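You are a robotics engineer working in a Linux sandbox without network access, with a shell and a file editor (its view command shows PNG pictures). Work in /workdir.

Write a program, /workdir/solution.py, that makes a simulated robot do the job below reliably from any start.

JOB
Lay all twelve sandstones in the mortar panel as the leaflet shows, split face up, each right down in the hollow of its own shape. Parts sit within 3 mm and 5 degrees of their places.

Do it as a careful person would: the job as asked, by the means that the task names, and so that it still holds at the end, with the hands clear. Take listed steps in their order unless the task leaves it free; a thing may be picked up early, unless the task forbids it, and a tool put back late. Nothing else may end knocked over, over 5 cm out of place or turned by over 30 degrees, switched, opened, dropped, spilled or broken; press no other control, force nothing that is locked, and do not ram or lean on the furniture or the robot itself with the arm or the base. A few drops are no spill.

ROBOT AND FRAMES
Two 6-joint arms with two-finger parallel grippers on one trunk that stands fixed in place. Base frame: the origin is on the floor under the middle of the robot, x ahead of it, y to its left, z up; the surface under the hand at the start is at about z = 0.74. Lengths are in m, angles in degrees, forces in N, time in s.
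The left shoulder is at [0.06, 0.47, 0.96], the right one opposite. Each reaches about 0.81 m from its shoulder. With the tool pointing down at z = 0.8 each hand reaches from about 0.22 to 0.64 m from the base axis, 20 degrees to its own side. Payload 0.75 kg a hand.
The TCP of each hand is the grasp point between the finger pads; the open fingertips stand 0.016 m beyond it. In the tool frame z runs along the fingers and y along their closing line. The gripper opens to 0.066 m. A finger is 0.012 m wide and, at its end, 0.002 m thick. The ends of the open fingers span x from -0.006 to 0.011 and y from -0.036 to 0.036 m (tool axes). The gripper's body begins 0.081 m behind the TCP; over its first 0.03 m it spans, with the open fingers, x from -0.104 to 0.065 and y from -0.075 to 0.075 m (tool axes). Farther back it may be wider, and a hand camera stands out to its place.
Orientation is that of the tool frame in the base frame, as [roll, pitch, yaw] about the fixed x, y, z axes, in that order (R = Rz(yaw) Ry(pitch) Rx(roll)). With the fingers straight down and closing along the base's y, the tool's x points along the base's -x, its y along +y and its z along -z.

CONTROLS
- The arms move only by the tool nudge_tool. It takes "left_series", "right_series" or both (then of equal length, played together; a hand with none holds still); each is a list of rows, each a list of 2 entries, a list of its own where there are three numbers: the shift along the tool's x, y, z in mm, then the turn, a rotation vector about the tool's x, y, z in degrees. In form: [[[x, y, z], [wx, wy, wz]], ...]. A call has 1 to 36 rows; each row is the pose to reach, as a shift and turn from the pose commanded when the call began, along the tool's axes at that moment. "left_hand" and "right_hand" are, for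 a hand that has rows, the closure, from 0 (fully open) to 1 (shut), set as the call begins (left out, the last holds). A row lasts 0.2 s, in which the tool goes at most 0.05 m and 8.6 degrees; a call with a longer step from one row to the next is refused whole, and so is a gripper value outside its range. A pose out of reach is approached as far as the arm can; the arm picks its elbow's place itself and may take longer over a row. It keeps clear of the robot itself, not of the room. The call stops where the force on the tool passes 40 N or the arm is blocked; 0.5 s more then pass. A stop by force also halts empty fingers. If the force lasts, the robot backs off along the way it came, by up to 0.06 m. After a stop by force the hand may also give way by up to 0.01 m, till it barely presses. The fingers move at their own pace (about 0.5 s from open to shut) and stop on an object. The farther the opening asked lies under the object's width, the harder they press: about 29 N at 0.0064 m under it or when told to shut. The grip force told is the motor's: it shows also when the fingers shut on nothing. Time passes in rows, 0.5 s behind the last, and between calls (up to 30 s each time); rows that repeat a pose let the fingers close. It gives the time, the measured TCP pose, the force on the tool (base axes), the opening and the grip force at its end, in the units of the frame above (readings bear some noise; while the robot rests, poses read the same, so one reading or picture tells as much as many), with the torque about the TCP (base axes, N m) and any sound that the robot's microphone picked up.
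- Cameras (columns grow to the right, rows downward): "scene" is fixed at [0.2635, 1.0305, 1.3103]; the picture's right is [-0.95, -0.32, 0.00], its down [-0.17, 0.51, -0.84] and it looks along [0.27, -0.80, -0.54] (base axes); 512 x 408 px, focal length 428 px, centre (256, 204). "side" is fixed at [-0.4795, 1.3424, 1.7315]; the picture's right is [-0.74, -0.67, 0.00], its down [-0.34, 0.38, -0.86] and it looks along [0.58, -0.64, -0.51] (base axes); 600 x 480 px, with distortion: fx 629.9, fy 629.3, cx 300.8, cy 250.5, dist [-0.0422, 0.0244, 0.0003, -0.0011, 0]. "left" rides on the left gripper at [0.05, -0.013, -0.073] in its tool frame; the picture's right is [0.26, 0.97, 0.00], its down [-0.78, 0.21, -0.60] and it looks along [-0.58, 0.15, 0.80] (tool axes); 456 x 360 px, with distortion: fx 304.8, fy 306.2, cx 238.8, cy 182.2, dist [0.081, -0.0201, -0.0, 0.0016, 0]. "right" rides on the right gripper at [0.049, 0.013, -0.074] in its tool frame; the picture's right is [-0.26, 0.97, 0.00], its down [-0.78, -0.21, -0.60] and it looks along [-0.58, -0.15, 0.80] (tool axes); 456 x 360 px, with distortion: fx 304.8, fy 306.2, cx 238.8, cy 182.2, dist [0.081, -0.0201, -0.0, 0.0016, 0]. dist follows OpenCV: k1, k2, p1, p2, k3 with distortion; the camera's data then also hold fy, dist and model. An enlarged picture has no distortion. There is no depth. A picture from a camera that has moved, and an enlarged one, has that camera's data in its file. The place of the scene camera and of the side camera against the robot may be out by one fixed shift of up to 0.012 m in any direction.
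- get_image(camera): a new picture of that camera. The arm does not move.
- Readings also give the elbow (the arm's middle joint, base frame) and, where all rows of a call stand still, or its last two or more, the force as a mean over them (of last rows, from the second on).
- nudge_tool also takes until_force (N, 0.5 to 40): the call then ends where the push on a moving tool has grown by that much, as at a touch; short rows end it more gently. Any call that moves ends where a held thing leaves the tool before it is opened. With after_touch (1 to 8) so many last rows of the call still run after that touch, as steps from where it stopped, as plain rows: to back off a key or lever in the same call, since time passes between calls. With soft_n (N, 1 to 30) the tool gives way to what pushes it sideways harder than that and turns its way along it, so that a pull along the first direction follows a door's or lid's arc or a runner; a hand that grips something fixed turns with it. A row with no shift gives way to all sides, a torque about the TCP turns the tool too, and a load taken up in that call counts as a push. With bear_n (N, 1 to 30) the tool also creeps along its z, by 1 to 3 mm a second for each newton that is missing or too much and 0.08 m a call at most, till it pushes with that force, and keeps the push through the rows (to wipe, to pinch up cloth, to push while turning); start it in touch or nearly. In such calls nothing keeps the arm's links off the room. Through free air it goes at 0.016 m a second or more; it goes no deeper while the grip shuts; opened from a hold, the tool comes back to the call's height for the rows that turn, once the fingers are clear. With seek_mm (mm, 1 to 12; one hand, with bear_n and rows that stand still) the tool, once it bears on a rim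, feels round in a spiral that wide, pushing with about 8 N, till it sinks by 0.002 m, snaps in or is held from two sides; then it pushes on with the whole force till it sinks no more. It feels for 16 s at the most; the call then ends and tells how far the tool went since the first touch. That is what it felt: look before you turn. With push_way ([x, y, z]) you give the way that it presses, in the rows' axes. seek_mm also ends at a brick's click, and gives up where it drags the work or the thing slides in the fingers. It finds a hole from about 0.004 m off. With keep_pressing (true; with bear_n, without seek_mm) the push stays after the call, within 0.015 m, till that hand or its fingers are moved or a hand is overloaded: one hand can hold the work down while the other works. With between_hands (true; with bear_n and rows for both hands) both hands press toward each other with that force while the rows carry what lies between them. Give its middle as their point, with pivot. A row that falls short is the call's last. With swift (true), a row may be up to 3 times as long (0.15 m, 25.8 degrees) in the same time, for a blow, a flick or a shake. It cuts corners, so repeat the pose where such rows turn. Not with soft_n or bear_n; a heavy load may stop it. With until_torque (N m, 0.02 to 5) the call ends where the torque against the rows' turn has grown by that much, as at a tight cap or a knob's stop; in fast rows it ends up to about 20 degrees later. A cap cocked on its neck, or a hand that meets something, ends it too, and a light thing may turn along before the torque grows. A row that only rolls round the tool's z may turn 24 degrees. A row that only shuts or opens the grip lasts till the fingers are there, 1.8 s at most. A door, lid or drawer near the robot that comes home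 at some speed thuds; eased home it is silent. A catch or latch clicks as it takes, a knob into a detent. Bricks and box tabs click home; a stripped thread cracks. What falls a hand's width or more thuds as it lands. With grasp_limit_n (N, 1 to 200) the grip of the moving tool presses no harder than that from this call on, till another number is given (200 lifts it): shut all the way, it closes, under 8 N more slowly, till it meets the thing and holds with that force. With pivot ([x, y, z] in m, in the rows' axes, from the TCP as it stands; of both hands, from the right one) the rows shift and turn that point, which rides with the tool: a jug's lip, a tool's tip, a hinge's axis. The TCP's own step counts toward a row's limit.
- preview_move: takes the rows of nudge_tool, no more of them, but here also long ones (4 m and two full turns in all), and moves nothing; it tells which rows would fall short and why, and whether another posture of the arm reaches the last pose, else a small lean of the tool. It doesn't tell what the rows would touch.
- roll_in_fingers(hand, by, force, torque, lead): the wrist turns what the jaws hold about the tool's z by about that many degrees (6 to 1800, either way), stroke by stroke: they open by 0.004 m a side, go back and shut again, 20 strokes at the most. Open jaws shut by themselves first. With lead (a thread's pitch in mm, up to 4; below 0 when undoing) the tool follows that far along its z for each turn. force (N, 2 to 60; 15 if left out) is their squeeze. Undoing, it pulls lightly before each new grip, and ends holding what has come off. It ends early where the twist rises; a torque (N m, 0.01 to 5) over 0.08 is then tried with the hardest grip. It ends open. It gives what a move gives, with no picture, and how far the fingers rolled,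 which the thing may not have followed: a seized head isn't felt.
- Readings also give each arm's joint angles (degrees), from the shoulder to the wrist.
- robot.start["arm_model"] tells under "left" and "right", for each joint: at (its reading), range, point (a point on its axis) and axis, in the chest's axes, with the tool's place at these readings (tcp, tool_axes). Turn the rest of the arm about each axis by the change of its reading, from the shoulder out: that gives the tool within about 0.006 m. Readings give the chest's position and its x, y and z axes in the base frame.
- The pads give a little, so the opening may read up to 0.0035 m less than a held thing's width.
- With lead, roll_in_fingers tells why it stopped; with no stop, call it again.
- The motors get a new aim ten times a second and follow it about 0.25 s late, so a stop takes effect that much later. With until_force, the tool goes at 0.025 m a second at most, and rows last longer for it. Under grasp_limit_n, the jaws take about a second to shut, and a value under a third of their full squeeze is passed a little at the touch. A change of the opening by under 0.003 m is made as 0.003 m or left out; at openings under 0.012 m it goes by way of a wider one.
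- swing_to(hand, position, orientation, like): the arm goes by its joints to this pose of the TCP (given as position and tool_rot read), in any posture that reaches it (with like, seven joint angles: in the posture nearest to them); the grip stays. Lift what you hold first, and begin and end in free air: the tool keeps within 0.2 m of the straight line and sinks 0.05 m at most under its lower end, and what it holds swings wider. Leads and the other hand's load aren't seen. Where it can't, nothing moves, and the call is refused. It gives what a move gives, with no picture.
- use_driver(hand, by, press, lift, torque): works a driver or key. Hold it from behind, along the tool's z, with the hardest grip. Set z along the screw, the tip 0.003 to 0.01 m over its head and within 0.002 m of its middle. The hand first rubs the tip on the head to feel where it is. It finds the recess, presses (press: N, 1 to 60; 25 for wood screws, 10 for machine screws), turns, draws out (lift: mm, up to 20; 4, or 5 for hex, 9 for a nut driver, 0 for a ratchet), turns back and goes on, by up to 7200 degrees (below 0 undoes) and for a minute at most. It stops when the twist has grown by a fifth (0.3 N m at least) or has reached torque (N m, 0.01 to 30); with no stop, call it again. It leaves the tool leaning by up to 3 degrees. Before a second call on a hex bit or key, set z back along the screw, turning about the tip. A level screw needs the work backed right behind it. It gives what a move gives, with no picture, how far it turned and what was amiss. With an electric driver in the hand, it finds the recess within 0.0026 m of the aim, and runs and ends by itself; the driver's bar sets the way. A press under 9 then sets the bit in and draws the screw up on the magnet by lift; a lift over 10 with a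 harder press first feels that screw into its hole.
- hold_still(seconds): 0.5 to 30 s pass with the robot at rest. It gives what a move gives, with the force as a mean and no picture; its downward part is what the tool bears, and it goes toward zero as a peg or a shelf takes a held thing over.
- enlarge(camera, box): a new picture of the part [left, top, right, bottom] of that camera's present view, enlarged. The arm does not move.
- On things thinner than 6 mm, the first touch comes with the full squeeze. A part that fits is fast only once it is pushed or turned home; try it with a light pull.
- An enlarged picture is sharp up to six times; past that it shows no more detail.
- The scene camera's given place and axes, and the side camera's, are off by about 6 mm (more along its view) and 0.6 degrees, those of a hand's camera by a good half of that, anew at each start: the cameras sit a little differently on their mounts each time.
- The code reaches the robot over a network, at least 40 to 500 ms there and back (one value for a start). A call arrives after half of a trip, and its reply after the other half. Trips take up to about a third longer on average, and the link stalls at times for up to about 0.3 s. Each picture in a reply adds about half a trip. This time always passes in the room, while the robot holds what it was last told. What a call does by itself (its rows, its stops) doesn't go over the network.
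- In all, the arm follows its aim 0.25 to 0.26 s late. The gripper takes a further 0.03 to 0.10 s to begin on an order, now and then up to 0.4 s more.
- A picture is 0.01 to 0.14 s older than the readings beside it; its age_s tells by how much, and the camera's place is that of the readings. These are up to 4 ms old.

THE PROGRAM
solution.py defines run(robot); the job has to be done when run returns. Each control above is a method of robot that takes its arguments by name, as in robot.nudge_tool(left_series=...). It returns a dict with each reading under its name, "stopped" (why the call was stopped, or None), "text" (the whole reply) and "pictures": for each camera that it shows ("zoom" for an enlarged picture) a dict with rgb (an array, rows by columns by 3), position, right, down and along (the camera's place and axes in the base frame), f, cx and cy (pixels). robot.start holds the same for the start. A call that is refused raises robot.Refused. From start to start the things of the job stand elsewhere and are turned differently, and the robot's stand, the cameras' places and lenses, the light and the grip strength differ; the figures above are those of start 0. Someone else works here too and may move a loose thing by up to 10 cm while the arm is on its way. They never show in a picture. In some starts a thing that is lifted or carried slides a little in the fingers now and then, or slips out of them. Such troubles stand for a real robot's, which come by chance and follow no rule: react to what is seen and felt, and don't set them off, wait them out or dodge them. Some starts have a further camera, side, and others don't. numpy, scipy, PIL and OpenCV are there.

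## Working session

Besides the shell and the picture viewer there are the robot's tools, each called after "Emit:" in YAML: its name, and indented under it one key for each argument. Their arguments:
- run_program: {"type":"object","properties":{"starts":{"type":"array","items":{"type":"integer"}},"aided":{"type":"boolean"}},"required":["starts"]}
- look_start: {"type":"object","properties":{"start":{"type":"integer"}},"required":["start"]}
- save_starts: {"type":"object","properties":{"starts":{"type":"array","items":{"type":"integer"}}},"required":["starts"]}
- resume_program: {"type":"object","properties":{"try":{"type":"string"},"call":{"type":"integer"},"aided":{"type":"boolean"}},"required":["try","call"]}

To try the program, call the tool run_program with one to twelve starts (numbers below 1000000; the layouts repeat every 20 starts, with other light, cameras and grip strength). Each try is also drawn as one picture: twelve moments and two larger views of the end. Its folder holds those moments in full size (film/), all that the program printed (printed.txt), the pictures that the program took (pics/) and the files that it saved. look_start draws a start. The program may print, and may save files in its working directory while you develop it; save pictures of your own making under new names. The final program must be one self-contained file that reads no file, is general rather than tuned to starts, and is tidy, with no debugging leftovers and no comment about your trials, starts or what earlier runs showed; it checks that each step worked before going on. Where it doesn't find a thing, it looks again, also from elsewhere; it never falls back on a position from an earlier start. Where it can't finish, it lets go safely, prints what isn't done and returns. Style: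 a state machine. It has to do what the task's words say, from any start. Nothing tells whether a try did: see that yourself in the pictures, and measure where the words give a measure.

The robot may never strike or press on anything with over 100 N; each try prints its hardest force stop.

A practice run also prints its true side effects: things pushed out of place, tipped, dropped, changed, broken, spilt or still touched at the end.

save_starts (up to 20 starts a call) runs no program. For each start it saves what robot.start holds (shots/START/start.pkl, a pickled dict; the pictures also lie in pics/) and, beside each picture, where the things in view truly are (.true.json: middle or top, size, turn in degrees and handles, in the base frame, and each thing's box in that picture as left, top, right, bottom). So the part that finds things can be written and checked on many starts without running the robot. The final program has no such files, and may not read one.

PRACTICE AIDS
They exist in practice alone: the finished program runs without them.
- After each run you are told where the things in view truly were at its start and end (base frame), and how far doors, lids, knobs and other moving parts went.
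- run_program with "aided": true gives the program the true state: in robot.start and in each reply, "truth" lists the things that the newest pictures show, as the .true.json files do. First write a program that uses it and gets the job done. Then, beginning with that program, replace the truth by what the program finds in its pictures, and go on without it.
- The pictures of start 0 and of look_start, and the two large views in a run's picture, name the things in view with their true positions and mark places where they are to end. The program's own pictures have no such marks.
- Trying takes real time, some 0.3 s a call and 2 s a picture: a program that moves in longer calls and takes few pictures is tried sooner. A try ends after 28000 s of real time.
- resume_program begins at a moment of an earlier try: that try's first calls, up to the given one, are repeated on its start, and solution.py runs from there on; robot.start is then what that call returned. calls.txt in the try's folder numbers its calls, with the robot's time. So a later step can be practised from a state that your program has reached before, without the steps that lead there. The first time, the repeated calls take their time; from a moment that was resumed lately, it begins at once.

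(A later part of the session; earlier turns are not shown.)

```bash
cd /workdir; cat src/g_job.py
```

```text
# ---------------------------------------------------------------------------------------------
# The job
# ---------------------------------------------------------------------------------------------

PATIENCE = 90         # states that may be spent on one stone
HOVER = 0.032         # height of a stone over its seat while it is aligned
FEEL = np.array([[0, 0], [0, 0], [2, 0], [-2, 0], [0, 2], [0, -2], [4, 0], [-4, 0]]) / 1000   # tried at a rim


def survey_points(sweep):
    """Points to look at for each arm, in a zigzag over the work area; each sweep is a little offset."""
    x, y = [(0.0, 0.0), (0.03, 0.1), (-0.04, 0.05), (0.04, -0.05)][sweep % 4]
    points = [np.array([ahead + x, aside + y, RIB_Z]) for k, aside in enumerate(np.arange(-0.3, 0.71, 0.2))
              for ahead in (0.38, 0.6)[::1 if k % 2 else -1]]
    return {"left": [p for p in points if p[1] > 0.02], "right": [p for p in points if p[1] <= 0.02]}


class Job:
    """The state machine.  Each state is a method that does one step and returns the next state."""

    def __init__(self, robot):
        self.robot, self.table = robot, Table()
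        self.arms = [Arm(robot, side) for side in ("left", "right")]
        self.arm = self.arms[0]       # the arm that is out; the other waits at its home
        self.stone = None             # the stone whose turn it is
        self.hold = None              # its pose in the hand, while it is held
        self.lost_at = None           # where it was when it went missing
        self.goal = None              # pose of the hand at which it sits in its hollow
        self.panel_home, self.panel_in_doubt = None, False
        self.clues = []               # fits of things that may be stones and weren't seen from near
        self.examined = []            # places seen from near, each with the hand's pose then
        self.shove = None             # the push that has been planned
        self.failed_grips, self.pushes, self.abandoned, self.confirmed = [], [], [], []
        self.count = collections.Counter()

    def run(self):
        state = self.start
        while state is not None:
            note('--', state.__name__, STONES.index(self.stone) if self.stone else '', self.arm.side, 't=%.0f' % self.arm.reply['t']) #dbg
            snapshot(self, state) #dbg
            if self.tally("states") > PATIENCE and state not in (self.set_down, self.recover):
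                state = self.abandon
            try:
                state = state()
            except (Interrupted, self.robot.Refused) as trouble:
                note('!! trouble', repr(trouble)) #dbg
                state = self.recover if self.tally("troubles") < 12 else None
        self.report()

    def tally(self, what):
        """Count one more of something for the present stone."""
        self.count[what, self.stone] += 1
        return self.count[what, self.stone]

    def report(self):
        missing = [stone.name for stone in STONES if stone not in self.table.laid]
        print("Not laid: " + ", ".join(missing) if missing else "All twelve stones are laid.")

    # -- moving and looking ---------------------------------------------------------------------

    def extent(self):
        """Points of the hand and of what it holds, in the hand's frame."""
        held = [] if self.hold is None else [apply(self.hold, self.stone.corners)]
        return np.concatenate([HAND_BODY, *both_fingers(FINGER, self.arm.opening), *held])

    def travel(self, T):
        """Rise to a safe height, cross over and come down to a pose of the hand."""
        arm, extent = self.arm, self.extent()
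        floor, pace = (TRAVEL_Z, FAST) if self.hold is None else (CARRY_Z, CARRY)
        rise, fall = (max(floor - apply(U, extent)[:, 2].min(), 0.0) for U in (arm.hand, T))
        if rise > 0.005:
            arm.go(raised(arm.hand, rise), CARRY)
        for bow in (0.0, 0.04, 0.08, 0.14):
            way = arm.way_to(raised(T, fall), np.linspace(0.0, 1.0, 21), bow)[2:-2]
            swept = np.concatenate([apply(arm.hand_at(q), extent) for q in way])
            if self.table.room_to_surroundings(swept) > 0.0 and swept[:, 2].min() > floor - 0.008:
                break
        if bow: note('   bow', bow, '%.3f %.3f' % (self.table.room_to_surroundings(swept), swept[:, 2].min())) #dbg
        arm.go(raised(T, fall), pace, bow)
        if fall > 0.002:
            arm.go(T, CARRY)

    def use(self, arm):
        """Make this the arm that is out."""
        if arm is not self.arm:
            self.travel(self.arm.home)
            self.arm = arm
        return arm

    def nearest_arm(self, point):
        return min(self.arms, key=lambda arm: norm(SHOULDER[arm.side] - point))

    def views_of(self, points, distance, stale=()):
        """A view of each point by the arm that is out, each from another side than the last."""
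        views, T = [], None
        for point in points:
            T = viewpoint(self.arm, self.table, point, distance, T, stale)
            if T is not None:
                self.travel(T)
                views.append(self.arm.look())
        return views

    def panel_in(self, view):
        """The panel's pose as a near view shows it; None if the panel isn't where it was."""
        hidden_by = self.table.stones() + ([] if self.hold is None else [(self.stone, view.hand @ self.hold)])
        hold = weights((0.3, 0.3, 0.7), (0.003, 0.003, 0.001))
        fit = Fit(PANEL, [view], self.table.panel, hold, (0.006, 0.004, 0.002), hidden_by)
        note('   panel %.2f %.2f %d' % (fit.support, fit.weakest, fit.seen), mm(inv(self.table.panel) @ fit.pose)); shot('panel', fit) #dbg
        if fit.seen < 20:
            return fit.pose if fit.weakest > 0.6 else self.table.panel
        return fit.pose if fit.weakest > 0.35 else None

    def register(self, views):
        """Update the panel's pose from near views and make them agree with it; whether it was there."""
        poses = [self.panel_in(view) for view in views]
        if not poses or any(T is None for T in poses):
            return False
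        mean = np.mean([pose_twist(inv(self.table.panel) @ T) for T in poses], axis=0)
        self.table.panel = levelled(self.table.panel @ twist_pose(mean), RIB_Z)
        for view, T in zip(views, poses):
            view.camera = self.table.panel @ inv(T) @ view.camera
        return True

    def take_stock(self, views, stones, centre, radius, heights, thorough=False):
        """Note where the views show any of these stones within a circle."""
        table = self.table

        def wanted_at(point):
            return norm(point[:2] - centre[:2]) < radius and table.could_lie_at(point)

        known = [(stone, T) for stone, T in table.loose.items() if stone in stones]
        fixed = [(body, T) for body, T in table.bodies() if body not in table.loose]
        found, places = recognise(views, stones, known, wanted_at, heights, fixed, thorough)
        self.clues = [clue for clue in self.clues if not wanted_at(clue.pose[:3, 3])]
        if thorough:
            table.loose = {stone: T for stone, T in table.loose.items() if not wanted_at(T[:3, 3])}
        else:
            self.clues += [fit for fit in places if fit.merit > 0.35]
        for stone, fit in found.items():
            table.note(stone, fit.pose)
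            note('   found', STONES.index(stone), '%.2f' % fit.merit, fit.pose[:3, 3] * 1000, 'yaw %.0f tilt %.0f' % (yaw_of(fit.pose), tilt_of(fit.pose))); thorough and shot('found', fit) #dbg

    def examine(self, point):
        """Look at a place from near, and note what stone lies there."""
        views = self.views_of([point + 0.015 * Z] * 2, 0.19, [T for place, T in self.examined if norm(place - point) < 0.03])
        self.examined += [(point, view.hand) for view in views]
        if over_panel(self.table.panel, point, 0.02):
            self.register(views)
        stones = [stone for stone in STONES if stone not in self.table.laid]
        self.take_stock(views, stones, point, 0.04, [max(point[2], TABLE_Z) + 0.025], thorough=True)

    def holding(self):
        return self.hold is not None and self.arm.opening > 0.02

    def measure_hold(self, view, guesses=()):
        """Find the held stone's pose in the hand; whether the view showed it."""
        fit = fit_held(self.stone, view, [self.hold, *guesses])
        change = inv(view.hand @ self.hold) @ fit.pose
        note('   hold %.2f %.2f %d col %.1f' % (fit.support, fit.weakest, fit.seen, face_error(self.stone, [view], fit.pose)), mm(change), 'open %.1f' % (1000 * (self.arm.opening - self.stone.width))); shot('hold', fit) #dbg
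        if fit.support < 0.4:
            return False
        self.hold = self.hold @ twist_pose(pose_twist(change) * (1.0 if self.stone.moved_by(change) > 0.003 else 0.5))
        return True

    def let_go(self, opening):
        """Open the fingers so far, note the stone where it then lies and draw the hand out."""
        arm = self.arm
        self.table.note(self.stone, arm.hand @ self.hold)
        self.hold, arm.load = None, 0.0
        arm.grip(opening)
        self.back_out()

    def back_out(self):
        arm = self.arm
        arm.go(shift(*0.025 * way_out(arm.hand)) @ arm.hand, SLOW)
        arm.grip(FULL_OPENING)

    # -- states: getting to know the table --------------------------------------------------------

    def start(self):
        for arm in self.arms:
            arm.swing(arm.home)
        return self.find_panel

    def find_panel(self):
        """Find the panel roughly, with a hand's camera from high above."""
        laid = [(stone, stone.seat) for stone in self.table.laid]
        for y in (0.18, 0.35, 0.0, 0.52, -0.18):
            point = np.array([0.48, y, RIB_Z])
            self.use(self.nearest_arm(point))
            for view in self.views_of([point], 0.36):
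                fit = search_panel(view, laid)
                note('   panel search', fit and (fit.support, fit.seen, fit.pose[:3, 3])) #dbg
                if fit is not None and fit.support > 0.5 and fit.seen > 100:
                    self.table.panel = levelled(fit.pose, RIB_Z)
                    return self.calibrate if self.panel_home is None else self.locate_panel
        return self.find_panel if self.tally("panel searches") < 3 else self.finish

    def calibrate(self):
        """View the panel in many postures to learn each arm's joint offsets and camera mount."""
        table, sightings = self.table, []
        for arm in reversed(self.arms):
            self.use(arm)
            for T in calibration_poses(arm, table.panel, 9):
                self.travel(T)
                view = arm.look()
                fit = search_panel(view, near=table.panel)
                if fit is not None and fit.support > 0.45:
                    sightings.append((view, fit))
        table.panel, sightings = calibrate(self.arms, sightings, table.panel)
        for arm in self.arms:
            own = [(view, fit) for view, fit in sightings if view.arm is arm]
            if len(own) < 5 or not arm.find_fingers([view for view, _ in own]):
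                return self.find_panel if self.tally("calibrations") < 3 else self.finish
            arm.find_grey(own)
            note('   ', arm.side, len(own), arm.tips[:3, 3] * 1000, arm.offsets, mm(arm.mount_error)) #dbg
        self.panel_home = table.panel
        note('   panel at', table.panel[:3, 3] * 1000, yaw_of(table.panel)) #dbg
        return self.survey

    def locate_panel(self):
        """Find the panel exactly after it has been moved."""
        table = self.table
        self.use(self.nearest_arm(table.panel[:3, 3]))
        laid = [(stone, stone.seat) for stone in table.laid]
        for view in self.views_of([table.panel[:3, 3]] * 2, 0.3):
            fit = search_panel(view, laid, near=table.panel)
            note('   panel search', fit and (fit.support, fit.weakest, fit.seen, mm(inv(table.panel) @ fit.pose))) #dbg
            if fit is not None and fit.weakest > 0.45 and fit.seen > 60:
                table.panel, self.panel_in_doubt = levelled(fit.pose, RIB_Z), False
                return self.choose
        return self.find_panel

    def survey(self):
        """Look over the whole work area for the stones and for bare table."""
        points, views = survey_points(self.count["surveys"]), []
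        self.count["surveys"] += 1
        for arm in sorted(self.arms, key=lambda arm: arm is not self.arm):
            self.use(arm)
            views += self.views_of(points[arm.side], 0.33)
        self.table.map_bare(views)
        shot_map(self.table) #dbg
        stones = [stone for stone in STONES if stone not in self.table.laid]
        self.take_stock(views, stones, WORK_CORNER + WORK_SIZE / 2, 0.75, [BOARD_Z + 0.023])
        return self.choose

    def choose(self):
        """Take the next stone in the leaflet's order."""
        todo = [stone for stone in STONES if stone not in self.table.laid + self.abandoned]
        if self.panel_in_doubt:
            return self.locate_panel
        if not todo:
            return self.check_all
        if self.stone is not todo[0]:
            self.stone, self.lost_at, self.failed_grips, self.pushes = todo[0], None, [], []
        if self.count["pulls"] < 3 and any(lay_cost(self.arms, self.table, stone) > PULL_COST for stone in todo):
            return self.pull_panel
        return self.inspect if self.stone in self.table.loose else self.search

    def pull_panel(self):
        """Draw the panel a little nearer, with the shut fingers in a corner of a hollow."""
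        table = self.table
        self.count["pulls"] += 1
        hard = [stone for stone in STONES if stone not in table.laid and lay_cost(self.arms, table, stone) > 1.0]
        move = plan_pull(self.arms, table, hard, self.panel_home)
        hook = None if move is None or norm(move) < 0.008 else plan_hook(self.arms, table, unit(move))
        note('   pull', move, hook and hook[1][:3, 3]) #dbg
        if hook is None:
            return self.choose
        arm, hand, way = self.use(hook[0]), hook[1], unit(move)
        self.travel(raised(hand, 0.03))
        if self.panel_in(arm.look()) is None:
            return self.locate_panel
        arm.grip(0.0)
        arm.settle(raised(hand, 0.018), 0.002)
        arm.go(hand, SLOW)
        distance, gone = norm(move) + 0.006, 0.0
        for aim in np.arange(0.012, distance + 0.045, 0.006):
            if gone > distance - 0.003 or aim - gone > 0.045:
                break
            arm.go(shift(*aim * way - 0.35 * (aim - gone) * Z) @ hand, SLOW)
            gone = (arm.hand[:3, 3] - hand[:3, 3]) @ way
            note('   pulled %.0f %.1f' % (aim * 1000, gone * 1000), (arm.hand[:3, 3] - hand[:3, 3]) * 1000, arm.reply[arm.side + '_contact_force']) #dbg
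        arm.go(shift(*(gone - 0.005) * way) @ hand, SLOW)
        self.back_out()
        table.panel = shift(*max(gone - 0.006, 0.0) * way) @ table.panel
        return self.locate_panel

    # -- states: finding and taking a stone -------------------------------------------------------

    def inspect(self):
        """Look from near at where the stone was last seen."""
        table, stone = self.table, self.stone
        point, plan = table.loose[stone][:3, 3], plan_pick(self.arms, table, stone, DETOUR_COST)
        self.use(plan[0] if plan else self.nearest_arm(point))
        self.examine(point)
        if stone not in table.loose:
            self.lost_at = point
            return self.search
        return self.check if table.is_seated(stone, table.loose[stone]) else self.pick

    def search(self):
        """Look for a missing stone: round its last place, at likely things, then everywhere."""
        table, stone = self.table, self.stone
        clues = best_first(clue for clue in self.clues
                           if norm(np.subtract(TINTS[clue.body.colour], TINTS[stone.colour])[:2]) < 0.1)
        clues.sort(key=lambda clue: (clue.body.colour != stone.colour, clue.merit > 0.75))
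        if self.lost_at is not None:
            point, self.lost_at = self.lost_at, None
            self.use(self.nearest_arm(point))
            stones = [other for other in STONES if other not in table.laid and
                      (other not in table.loose or norm(table.loose[other][:3, 3] - point) < 0.18)]
            self.take_stock(self.views_of([point] * 3, 0.3), stones, point, 0.18, [BOARD_Z + 0.02, RIB_Z + 0.03])
        elif clues and self.tally("clues") % 6:
            self.clues.remove(clues[0])
            self.use(self.nearest_arm(clues[0].pose[:3, 3]))
            self.examine(clues[0].pose[:3, 3])
            if stone in table.loose:
                return self.pick
        else:
            return self.survey if self.tally("surveys") < 4 else self.abandon
        return self.inspect if stone in table.loose else self.search

    def pick(self):
        """Take the stone, after a last look at it from between the open fingers."""
        table, stone = self.table, self.stone
        detour_cost = DETOUR_COST * (1 + self.count["set down", stone])
        plan = plan_pick(self.arms, table, stone, detour_cost, self.failed_grips)
        awkward = plan is None or plan[1].cost > PUSH_COST and len(self.pushes) < 2
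        if awkward and not over_panel(table.panel, table.loose[stone][:3, 3]):
            self.shove = plan_push(self.nearest_arm(table.loose[stone][:3, 3]), table, stone, self.pushes)
            if self.shove is not None:
                return self.push
        if plan is None:
            return self.inspect if self.tally("out of reach") < 5 else self.abandon
        arm, grip, opening = self.use(plan[0]), *plan[1:]
        note('   grip', arm.side, desc(grip), 'cost %.1f' % grip.cost, 'lay' if grip in grips(stone, True) else 'fetch', opening, arm.joints_for(table.loose[stone] @ grip.hand)) #dbg
        place = table.loose[stone]
        back = shift(*(grip.depth + 0.012) * way_out(place @ grip.hand))
        self.travel(back @ place @ grip.hand)
        view = arm.look()
        fit = Fit(stone, [view], place, weights((1.0, 1.0, 3.0), (0.005, 0.005, 0.002)), (0.009, 0.005, 0.003, 0.002),
                  table.bodies(without=stone))
        note('   pre %.2f %.2f %d col %.1f' % (fit.support, fit.weakest, fit.seen, face_error(stone, [view], fit.pose)), mm(inv(place) @ fit.pose)); shot('pre', fit) #dbg
        if fit.weakest < 0.45 or face_error(stone, [view], fit.pose) > 3.5:
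            self.failed_grips.append(grip)
            return self.inspect
        table.note(stone, fit.pose)
        place = table.loose[stone]
        hand = place @ grip.hand
        if arm.strain(hand, back @ hand, slack=True) == np.inf:
            return self.pick
        if opening < FULL_OPENING:
            arm.grip(opening)
        arm.settle(back @ hand, 0.0015)
        arm.go(hand, SLOW, learn=True)
        arm.settle(hand, 0.0018, tries=2)
        note('   down', mm(inv(place) @ arm.hand @ inv(grip.hand)), arm.reply[arm.side + '_contact_force']) #dbg
        if arm.hand[2, 3] - hand[2, 3] < 0.004:
            self.hold = inv(arm.hand) @ place
            arm.grip(0.0)
            note('   shut %.1f' % (1000 * (arm.opening - stone.width)), mm(inv(place) @ arm.hand @ inv(grip.hand))) #dbg
        if self.hold is None or not -0.005 < arm.opening - stone.width < 0.014:
            self.hold = None
            self.failed_grips.append(grip)
            arm.grip(opening)
            self.back_out()
            return self.inspect
        del table.loose[stone]
        arm.load = stone.mass
        self.failed_grips.append(grip)
        arm.go(shift(*0.03 * way_out(hand)) @ hand, SLOW)
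        along, _, height = (inv(self.hold) @ inv(grip.hand))[:3, 3]
        askew, self.hold = self.hold, inv(shift(along, 0.0, height) @ grip.square)
        if not self.holding():
            return self.recover
        return self.carry if self.measure_hold(arm.look(), [askew]) else self.set_down

    def push(self):
        """Turn a stone that lies awkwardly, by pushing on its side with the shut fingers."""
        table, stone = self.table, self.stone
        course, end = self.shove
        arm = self.use(self.nearest_arm(table.loose[stone][:3, 3]))
        self.pushes.append(course[0])
        note('   push', course[0][:3, 3] * 1000, course[-1][:3, 3] * 1000, arm.joints_for(course[0]), 'to', end[:3, 3] * 1000, yaw_of(end)) #dbg
        self.travel(raised(course[0], 0.035))
        arm.grip(0.0)
        arm.settle(raised(course[0], 0.02), 0.002)
        arm.go(course[0], SLOW)
        note('   pushing', (arm.hand - course[0])[:3, 3] * 1000, arm.reply[arm.side + '_contact_force']) #dbg
        if arm.hand[2, 3] < course[0][2, 3] + 0.006:
            arm.follow([arm.joints_for(T) for T in course[1:]])
            note('   pushed', (arm.hand - course[-1])[:3, 3] * 1000, arm.reply[arm.side + '_contact_force']) #dbg
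            arm.go(shift(*(course[-2] - course[-1])[:3, 3]) @ arm.hand, SLOW)
            table.note(stone, end)
        arm.go(raised(arm.hand, 0.03), SLOW)
        arm.grip(FULL_OPENING)
        self.failed_grips = []
        return self.inspect

    # -- states: laying it ------------------------------------------------------------------------

    def carry(self):
        """Bring the stone over its hollow, if it can be laid as it is held."""
        cost, seat = plan_lay(self.arm, self.table, self.stone, self.hold, slack=True)
        note('   lay cost %.1f' % cost, mm(inv(self.hold) @ FINGERS_DOWN)) #dbg
        if cost > lay_cost(self.arms, self.table, self.stone) + DETOUR_COST * (1 + self.count["set down", self.stone]) or cost == np.inf:
            return self.set_down
        self.travel(raised(self.table.panel @ seat @ inv(self.hold), HOVER))
        return self.align

    def align(self):
        """Measure the held stone and the hollow in one picture, and aim accordingly."""
        arm, table, stone = self.arm, self.table, self.stone
        if not self.holding():
            return self.recover
        view = arm.look()
        if not self.measure_hold(view):
            return self.set_down
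        panel = self.panel_in(view)
        if panel is None and self.tally("panel doubts") % 4 == 1:
            self.panel_in_doubt = True
            return self.set_down
        cost, seat = plan_lay(arm, table, stone, self.hold, slack=True)
        if cost == np.inf:
            return self.set_down
        feel = FEEL[self.count["blocked", stone] % len(FEEL)]
        self.goal = levelled(table.panel if panel is None else panel) @ shift(*feel) @ seat @ inv(self.hold)
        if not arm.is_at(raised(self.goal, HOVER), 0.007):
            arm.go(raised(self.goal, HOVER), SLOW)
            return self.align
        return self.insert

    def insert(self):
        """Lower the stone gently into its hollow, and let go if it went right down."""
        arm, stone = self.arm, self.stone
        arm.settle(raised(self.goal, 0.018))
        note('   over', mm(inv(self.goal @ self.hold) @ arm.hand @ self.hold)) #dbg
        arm.go(raised(self.goal, -0.003), CREEP)
        note('   in', mm(inv(self.goal @ self.hold) @ arm.hand @ self.hold), arm.reply[arm.side + '_contact_force']) #dbg
        if not self.holding():
            return self.recover
        if arm.hand[2, 3] - self.goal[2, 3] > 0.0045:
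            arm.go(raised(self.goal, HOVER), SLOW)
            return self.align if self.tally("blocked") % len(FEEL) else self.set_down
        self.let_go(stone.width + RELEASE_GAP)
        return self.check

    def set_down(self):
        """Put the stone on the bare table, turned so that it can be taken for laying."""
        arm, table, stone = self.arm, self.table, self.stone
        if not self.holding():
            return self.recover
        self.tally("set down")
        for _ in range(3):
            place = plan_set_down(arm, self.arms, table, stone, self.hold)
            note('   set down at', place is not None and (place[:3, 3], yaw_of(place), tilt_of(place))) #dbg
            if place is None:
                place = self.below()
                break
            self.travel(raised(place @ inv(self.hold), 0.025))
            if not self.holding():
                return self.recover
            before = self.hold
            self.measure_hold(arm.look())
            if stone.moved_by(inv(before) @ self.hold) < 0.006:
                break
        arm.go(raised(place @ inv(self.hold), -0.003), SLOW)
        note('   put', mm(inv(place) @ arm.hand @ self.hold)) #dbg
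        self.let_go(min(stone.width + 0.02, FULL_OPENING))
        table.note(stone, levelled(table.loose[stone], TABLE_Z))
        self.failed_grips = []
        return self.choose

    def below(self):
        """The held stone's pose once it has come straight down on whatever is under it."""
        place = self.arm.hand @ self.hold
        while self.table.room(apply(place, self.stone.corners)) > 0.001:
            place = raised(place, -0.002)
        return place

    def check(self):
        """See from two sides that the stone is right down in its hollow."""
        table, stone = self.table, self.stone
        views = self.views_of([apply(table.panel @ stone.seat, 0.02 * Z)] * 2, 0.18)
        if not self.register(views):
            return self.locate_panel
        if not self.seen_seated(stone, views):
            return self.inspect if self.tally("doubts") < 6 else self.abandon
        del table.loose[stone]
        table.laid.append(stone)
        return self.choose

    def seen_seated(self, stone, views):
        seat = self.table.panel @ stone.seat
        fit = Fit(stone, views, seat, weights(4.0, 0.004), (0.006, 0.004, 0.002), self.table.bodies(without=stone))
        note('   seat', STONES.index(stone), '%.2f %.2f %d col %.1f' % (fit.support, fit.weakest, fit.seen, face_error(stone, views, fit.pose)), mm(inv(seat) @ fit.pose), 'top %.1f' % (1000 * (apply(inv(seat) @ fit.pose, stone.top)[:, 2].max() - stone.height))); shot('seat', fit) #dbg
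        return fit.weakest > 0.4 and face_error(stone, views, fit.pose) < 3.5 and self.table.is_seated(stone, fit.pose)

    # -- states: ending, and troubles ---------------------------------------------------------------

    def check_all(self):
        """Look over the finished panel; a stone that seems amiss is checked again from near."""
        table, self.stone = self.table, None
        self.use(self.nearest_arm(table.panel[:3, 3]))
        views = self.views_of(apply(table.panel, [[x, 0.0, 0.01] for x in (-0.09, -0.09, 0.09, 0.09)]), 0.25)
        if not self.register(views):
            return self.locate_panel
        for stone in [stone for stone in table.laid if stone not in self.confirmed]:
            self.confirmed.append(stone)
            if not self.seen_seated(stone, showing(views, apply(table.panel @ stone.seat, stone.height * Z))):
                table.laid.remove(stone)
                table.note(stone, table.panel @ stone.seat)
        return self.finish if len(table.laid + self.abandoned) == len(STONES) else self.choose

    def recover(self):
        """After a stop or a lost stone: get the hand into free air and take up the work again."""
        arm, table = self.arm, self.table
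        if arm.aim is None:
            return self.start
        if self.hold is not None:
            arm.grip(0.0)
            if not self.holding():
                point = (arm.hand @ self.hold)[:3, 3]
                note('!! lost the stone at', point) #dbg
                table.loose.pop(self.stone, None)
                self.hold, self.lost_at, arm.load = None, np.r_[point[:2], BOARD_Z], 0.0
        arm.lift_clear(TRAVEL_Z + 0.03)
        if self.hold is not None:
            table.loose.pop(self.stone, None)
            return self.carry if self.measure_hold(arm.look()) else self.set_down
        arm.grip(FULL_OPENING)
        if self.panel_home is None:
            return self.find_panel
        return self.survey if table.bare is None else self.choose

    def abandon(self):
        """Leave a stone that can't be laid, and go on with the others."""
        if self.stone is None:
            return self.finish()
        if self.holding():
            self.set_down()
        self.abandoned.append(self.stone)
        self.stone = None
        return self.choose

    def finish(self):
        self.travel(self.arm.home)
        return None


def run(robot):
    robot = start_logging(robot) #dbg
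    Job(robot).run()
```

```bash
cd /workdir; cat src/f_plan.py
```

```text
# ---------------------------------------------------------------------------------------------
# Choosing grips.  A cost rates how awkward something is; what can't be done costs infinity.
# ---------------------------------------------------------------------------------------------

RELEASE_GAP = 0.005   # by which the fingers open inside the joints between the stones
DETOUR_COST = 3.0     # of putting a stone down on the table and taking it anew
PULL_COST = 7.0       # laying that is more awkward than this calls for drawing the panel nearer
PULL_LIMIT = 0.036    # by no more than this
PUSH_COST = 7.0       # a grip that is more awkward than this calls for turning the stone first


class Grip:
    """A way to take a stone by its two parallel sides.

    hand: the pose of the hand in the stone's frame; skew and roll turn it out of square with
    the stone, which then has to give as the fingers shut.
    """

    def __init__(self, stone, flip, pitch, along, height, skew=0.0, roll=0.0):
        tip = np.array([along, stone.mid_y, height + 0.003 * abs(np.sin(np.radians(pitch)))])
        self.square = hand_pose(tip, flip, pitch)
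        self.hand = about(tip, turn(Z, skew) @ turn(X, roll)) @ self.square
        self.depth = stone.height - tip[2]
        self.cost = (pitch / 24) ** 2 + (along / 0.011) ** 2 + abs(skew) / 3 + abs(roll) / 2


@functools.cache
def grips(stone, laying):
    """Shallow and square grips for laying, or any grips for fetching; the easiest first."""
    first, last = stone.outline[[0, 3], 0].max() + 0.012, stone.outline[[1, 2], 0].min() - 0.012
    alongs = np.unique(np.clip(0.006 * np.arange(-4, 5), first, last))
    pitches = (-30, -24, -16, -8, 0, 8, 16, 24, 30, 35, 40, 44, 48)
    if laying:
        ways = [(0.0155, 0, 0)]
    else:
        ways = itertools.product((0.011, 0.0155), (0, -8, 8, -16, 16, -24, 24), (0, -6, 6, -12, 12))
    options = [Grip(stone, flip, pitch, along, *way)
               for way in ways for flip in (0, 180) for pitch in pitches for along in alongs]
    return sorted(options, key=lambda grip: grip.cost - grip.depth)


def way_out(hand):
    """The direction in which open fingers leave a stone: as near to upward as they can."""
    return unit(Z - hand[2, 1] * hand[:3, 1])


def put_cost(arm, table, stone, hand, slack=False):
    """Cost of bringing a stone down to this pose of the hand, and of letting go there.

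    With slack, the margins that a plan keeps for errors of measurement may be used up.
    """
    cost = arm.strain(hand, raised(hand, 0.055), slack=slack)
    if cost < np.inf and table.fits_hand(raised(hand, 0.002 * slack), stone.width + RELEASE_GAP, stone):
        return cost
    return np.inf


def plan_lay(arm, table, stone, hold, slack=False):
    """Cost of laying a stone that has pose hold in the hand, and its pose in the panel's frame.

    Where the arm can't reach otherwise, the stone comes down with one long side first.
    """
    best = np.inf, None
    for roll in (0, -3, 3, -6, 6):
        if abs(roll) < best[0]:
            rise = stone.width / 2 * np.sin(np.radians(abs(roll)))
            seat = stone.seat @ shift(z=rise) @ about(stone.mid_y * Y, turn(X, roll))
            cost = abs(roll) + put_cost(arm, table, stone, table.panel @ seat @ inv(hold), slack)
            best = min(best, (cost, seat), key=lambda option: option[0])
    return best


def ways_to_lay(arms, table, stone, within=2.5):
    """Cost, arm and grip of the easiest ways to lay a stone, wherever it may come from."""
    ways, least = [], np.inf
    for grip in grips(stone, True):
        if grip.cost > least + within:
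            break
        for arm in arms:
            cost = grip.cost + plan_lay(arm, table, stone, inv(grip.hand))[0]
            ways.append((cost, arm, grip))
            least = min(least, cost)
    return sorted((way for way in ways if way[0] < least + within), key=lambda way: way[0])


def lay_cost(arms, table, stone):
    return min((way[0] for way in ways_to_lay(arms, table, stone, 1e-6)), default=np.inf)


def pick_opening(table, stone, place, grip):
    """The widest opening with which the fingers get round a stone at this place, or None."""
    hand = place @ grip.hand
    for opening in (FULL_OPENING, stone.width + 0.016, stone.width + 0.008):
        fingers = apply(hand, np.concatenate(both_fingers(FINGER, opening)))
        if (opening <= FULL_OPENING and stone.distance(place, fingers).min() > 0.0015
                and all(table.fits_hand(shift(*back * way_out(hand)) @ hand, opening, stone) for back in (0.0, 0.02))):
            return opening
    return None


def plan_pick(arms, table, stone, detour_cost, avoid=()):
    """Arm, grip and opening for taking a stone; one that can go on to lay it unless that is awkward."""
    place, best, plan = table.loose[stone], np.inf, None
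    detour = detour_cost + min(lay_cost(arms, table, stone), 20.0)
    for laying in (True, False):
        for grip in grips(stone, laying):
            base = grip.cost + (0.0 if laying else detour)
            if base >= best:
                break
            hand = place @ grip.hand
            for arm in arms:
                cost = base + arm.strain(hand, raised(hand, 0.05))
                cost += sum(3.0 for failed in avoid if norm(failed.hand - grip.hand) < 0.2)
                if laying and cost < best:
                    cost += plan_lay(arm, table, stone, inv(grip.hand))[0]
                opening = pick_opening(table, stone, place, grip) if cost < best else None
                if opening:
                    best, plan = cost, (arm, grip, opening)
    return plan


def plan_set_down(arm, arms, table, stone, hold):
    """A pose on the bare table for a held stone, from which it can then be taken for laying."""
    ways = ways_to_lay(arms, table, stone)[:12] or [(0.0, arm, grips(stone, True)[0])]
    ends = np.array([arm.hand[:2, 3], (table.panel @ stone.seat)[:2, 3]])
    spots = sorted((3.0 * norm(ends - spot, axis=1).sum(), *spot) for spot in table.free_spots(stone))
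    leans = [(0.0, np.eye(4))] + [(angle / 3, turn(axis, way * angle))
                                  for angle in (10, 20, 30) for axis in (X, Y) for way in (-1, 1)]
    best, plan = np.inf, None
    for (awkward, lean), (far, x, y) in itertools.product(leans, spots):
        for yaw in range(0, 360, 30) if awkward + far + ways[0][0] < best else ():
            place = flat(x, y, TABLE_Z, yaw)
            release = raised(place @ lean, -apply(lean, stone.foot)[:, 2].min())
            first = awkward + far + put_cost(arm, table, stone, release @ inv(hold))
            for cost, other, grip in ways:
                if first + cost < best:
                    cost += first + other.strain(place @ grip.hand, raised(place @ grip.hand, 0.06))
                    if cost < best and pick_opening(table, stone, place, grip):
                        best, plan = cost, release
    return plan


def bearing(arm, point):
    """Direction and distance of a point from an arm's shoulder, seen from above."""
    x, y = (point - SHOULDER[arm.side])[:2]
    return np.degrees(np.arctan2(y, x)), np.hypot(x, y)


def taking_cost(arm, table, stone, place):
    """Cost of the easiest square grip at a place; failing one, a measure of how far off it is."""
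    heading, distance = bearing(arm, place[:3, 3])
    best = 9.0 + abs(wrap(2.0 * (yaw_of(place) - heading))) / 16 + max(distance - 0.68, 0.0) / 0.008
    for grip in itertools.takewhile(lambda grip: grip.cost < best, grips(stone, True)):
        cost = grip.cost + arm.strain(place @ grip.hand, raised(place @ grip.hand, 0.05))
        if cost < best and pick_opening(table, stone, place, grip):
            best = cost
    return best


def slides(stone, place):
    """Points on a stone's sides, each with the poses that it takes when pushed there in 5 mm steps."""
    for a, b, side in zip(stone.top, np.roll(stone.top, -1, 0), stone.sides):
        for spot in (a + 0.012 * unit(b - a), (a + b) / 2, b - 0.012 * unit(b - a)):
            lever, gyration = np.cross(side, spot)[2], 0.55 * stone.radius
            push = 0.005 / (1.0 + (lever / gyration) ** 2)
            step = flat(*-push * side, np.degrees(push * lever / gyration ** 2))
            yield spot, side, [place @ np.linalg.matrix_power(step, k) for k in range(13)]


def push_course(arm, table, stone, spot, side, places):
    """Cost and poses of the shut fingers that push a stone through these places."""
    top, heading = apply(places[0], spot)[2], bearing(arm, places[0][:3, 3])[0]
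    for depth, aside, pitch in itertools.product((0.012, 0.007), (0, -20, 20), (0, -15, 15, 25, 31, 36, 40, 44, 48)):
        upright = hand_pose((0.0, 0.0, max(top - depth, table.floor(stone) + 0.007)), heading + aside, pitch)
        fingers = apply(upright, np.concatenate(both_fingers(FINGER, 0.0)))
        fingers = fingers[fingers[:, 2] < max(top, upright[2, 3]) + 0.002, :2]
        course = []
        for place, gap in [(places[0], 0.007), *((place, 0.0) for place in places)]:
            outward = unit(place[:2, :3] @ side)
            course.append(shift(*apply(place, spot)[:2] + (gap - (fingers @ outward).min()) * outward) @ upright)
        cost = arm.strain(*course[::3], course[-1], raised(course[0], 0.03))
        if cost < 5.0 and all(table.fits_hand(T, 0.0, stone) for T in (*course[::3], course[-1])):
            return 0.5 * cost + (pitch / 35) ** 2 + (upright[2, 3] + 0.012 - top) / 0.004, course
    return np.inf, None


def plan_push(arm, table, stone, earlier):
    """A course of the shut fingers that eases the taking of a stone, and its pose afterwards."""
    start = table.loose[stone]
    best, plan = taking_cost(arm, table, stone, start) + 1.0, None
    for spot, side, places in slides(stone, start):
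        for count in (4, 7, 10, 13):
            end = levelled(places[count - 1], max(start[2, 3], BOARD_Z) if tilt_of(start) > 5.0 else None)
            corners = apply(end, stone.corners)
            cost, course = push_course(arm, table, stone, spot, side, places[:count])
            if course is None or table.room_to_surroundings(corners) < min(
                    table.room_to_surroundings(apply(start, stone.corners)), 0.0):
                break
            cost += count / 10 + sum(4.0 for T in earlier if norm(T[:2, 3] - course[0][:2, 3]) < 0.012)
            cost += 2.0 * ((table.bare_round(end[None, :3, 3])[0] > 0.0) != (end[2, 3] < TABLE_Z + 0.006))
            cost += 3.0 * any(body.distance(T, corners).min() < 0.0 for body, T in table.bodies(without=stone))
            if cost < best:
                cost += taking_cost(arm, table, stone, end)
                if cost < best:
                    best, plan = cost, (course, end)
    return plan


def plan_pull(arms, table, stones, home):
    """A short shift of the panel from its first place that eases the laying of these stones."""
    rim = at_height(np.concatenate([np.linspace(a, b, 12) for a, b in
                                    zip(PANEL_OUTLINE, np.roll(PANEL_OUTLINE, -1, 0))]), -0.005)
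    best, plan = sum(min(lay_cost(arms, table, stone), 20.0) for stone in stones) - 2.0, None
    for way in range(0, 360, 20):
        moved = copy.copy(table)
        moved.panel = pose(table.panel[:3, :3], home[:3, 3] + PULL_LIMIT * rot(Z, way) @ X)
        points = apply(moved.panel, rim)
        ahead = points[PANEL.distance(table.panel, points) > 0.02]
        if (len(ahead) == 0 or table.bare_round(ahead).min() > 0.0) and all(
                stone.distance(T, points).min() > 0.005 for stone, T in table.loose.items()):
            cost = sum(min(lay_cost(arms, moved, stone), 20.0) for stone in stones)
            if cost < best:
                best, plan = cost, moved.panel[:3, 3] - table.panel[:3, 3]
    return plan


def plan_hook(arms, table, way):
    """Arm and hand pose for drawing the panel along by a corner of an empty hollow."""
    local, heading = table.panel[:2, :2].T @ way[:2], np.degrees(np.arctan2(way[1], way[0]))
    options = []
    for stone in (stone for stone in STONES if stone not in table.laid):
        walls = -inward_normals(stone.hollow)
        for k, corner in enumerate(inset(stone.hollow, 0.01)):
            if np.linalg.solve(np.c_[walls[k], walls[k - 1]], local).min() > -0.15 and corner @ local > 0.02:
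                aside = abs(corner[0] * local[1] - corner[1] * local[0])
                for arm, (flip, pitch) in itertools.product(arms, ((0, 10), (180, -10))):
                    hand = hand_pose(apply(table.panel, [*corner, -0.01]), heading + flip, pitch)
                    if table.fits_hand(raised(hand, 0.013), 0.0):
                        strain = arm.strain(hand, raised(hand, 0.07), shift(*0.08 * way) @ hand)
                        options.append((aside / 0.01 + strain, arm, hand))
    cost, arm, hand = min(options, key=lambda option: option[0], default=(np.inf, None, None))
    return (arm, hand) if cost < np.inf else None
```

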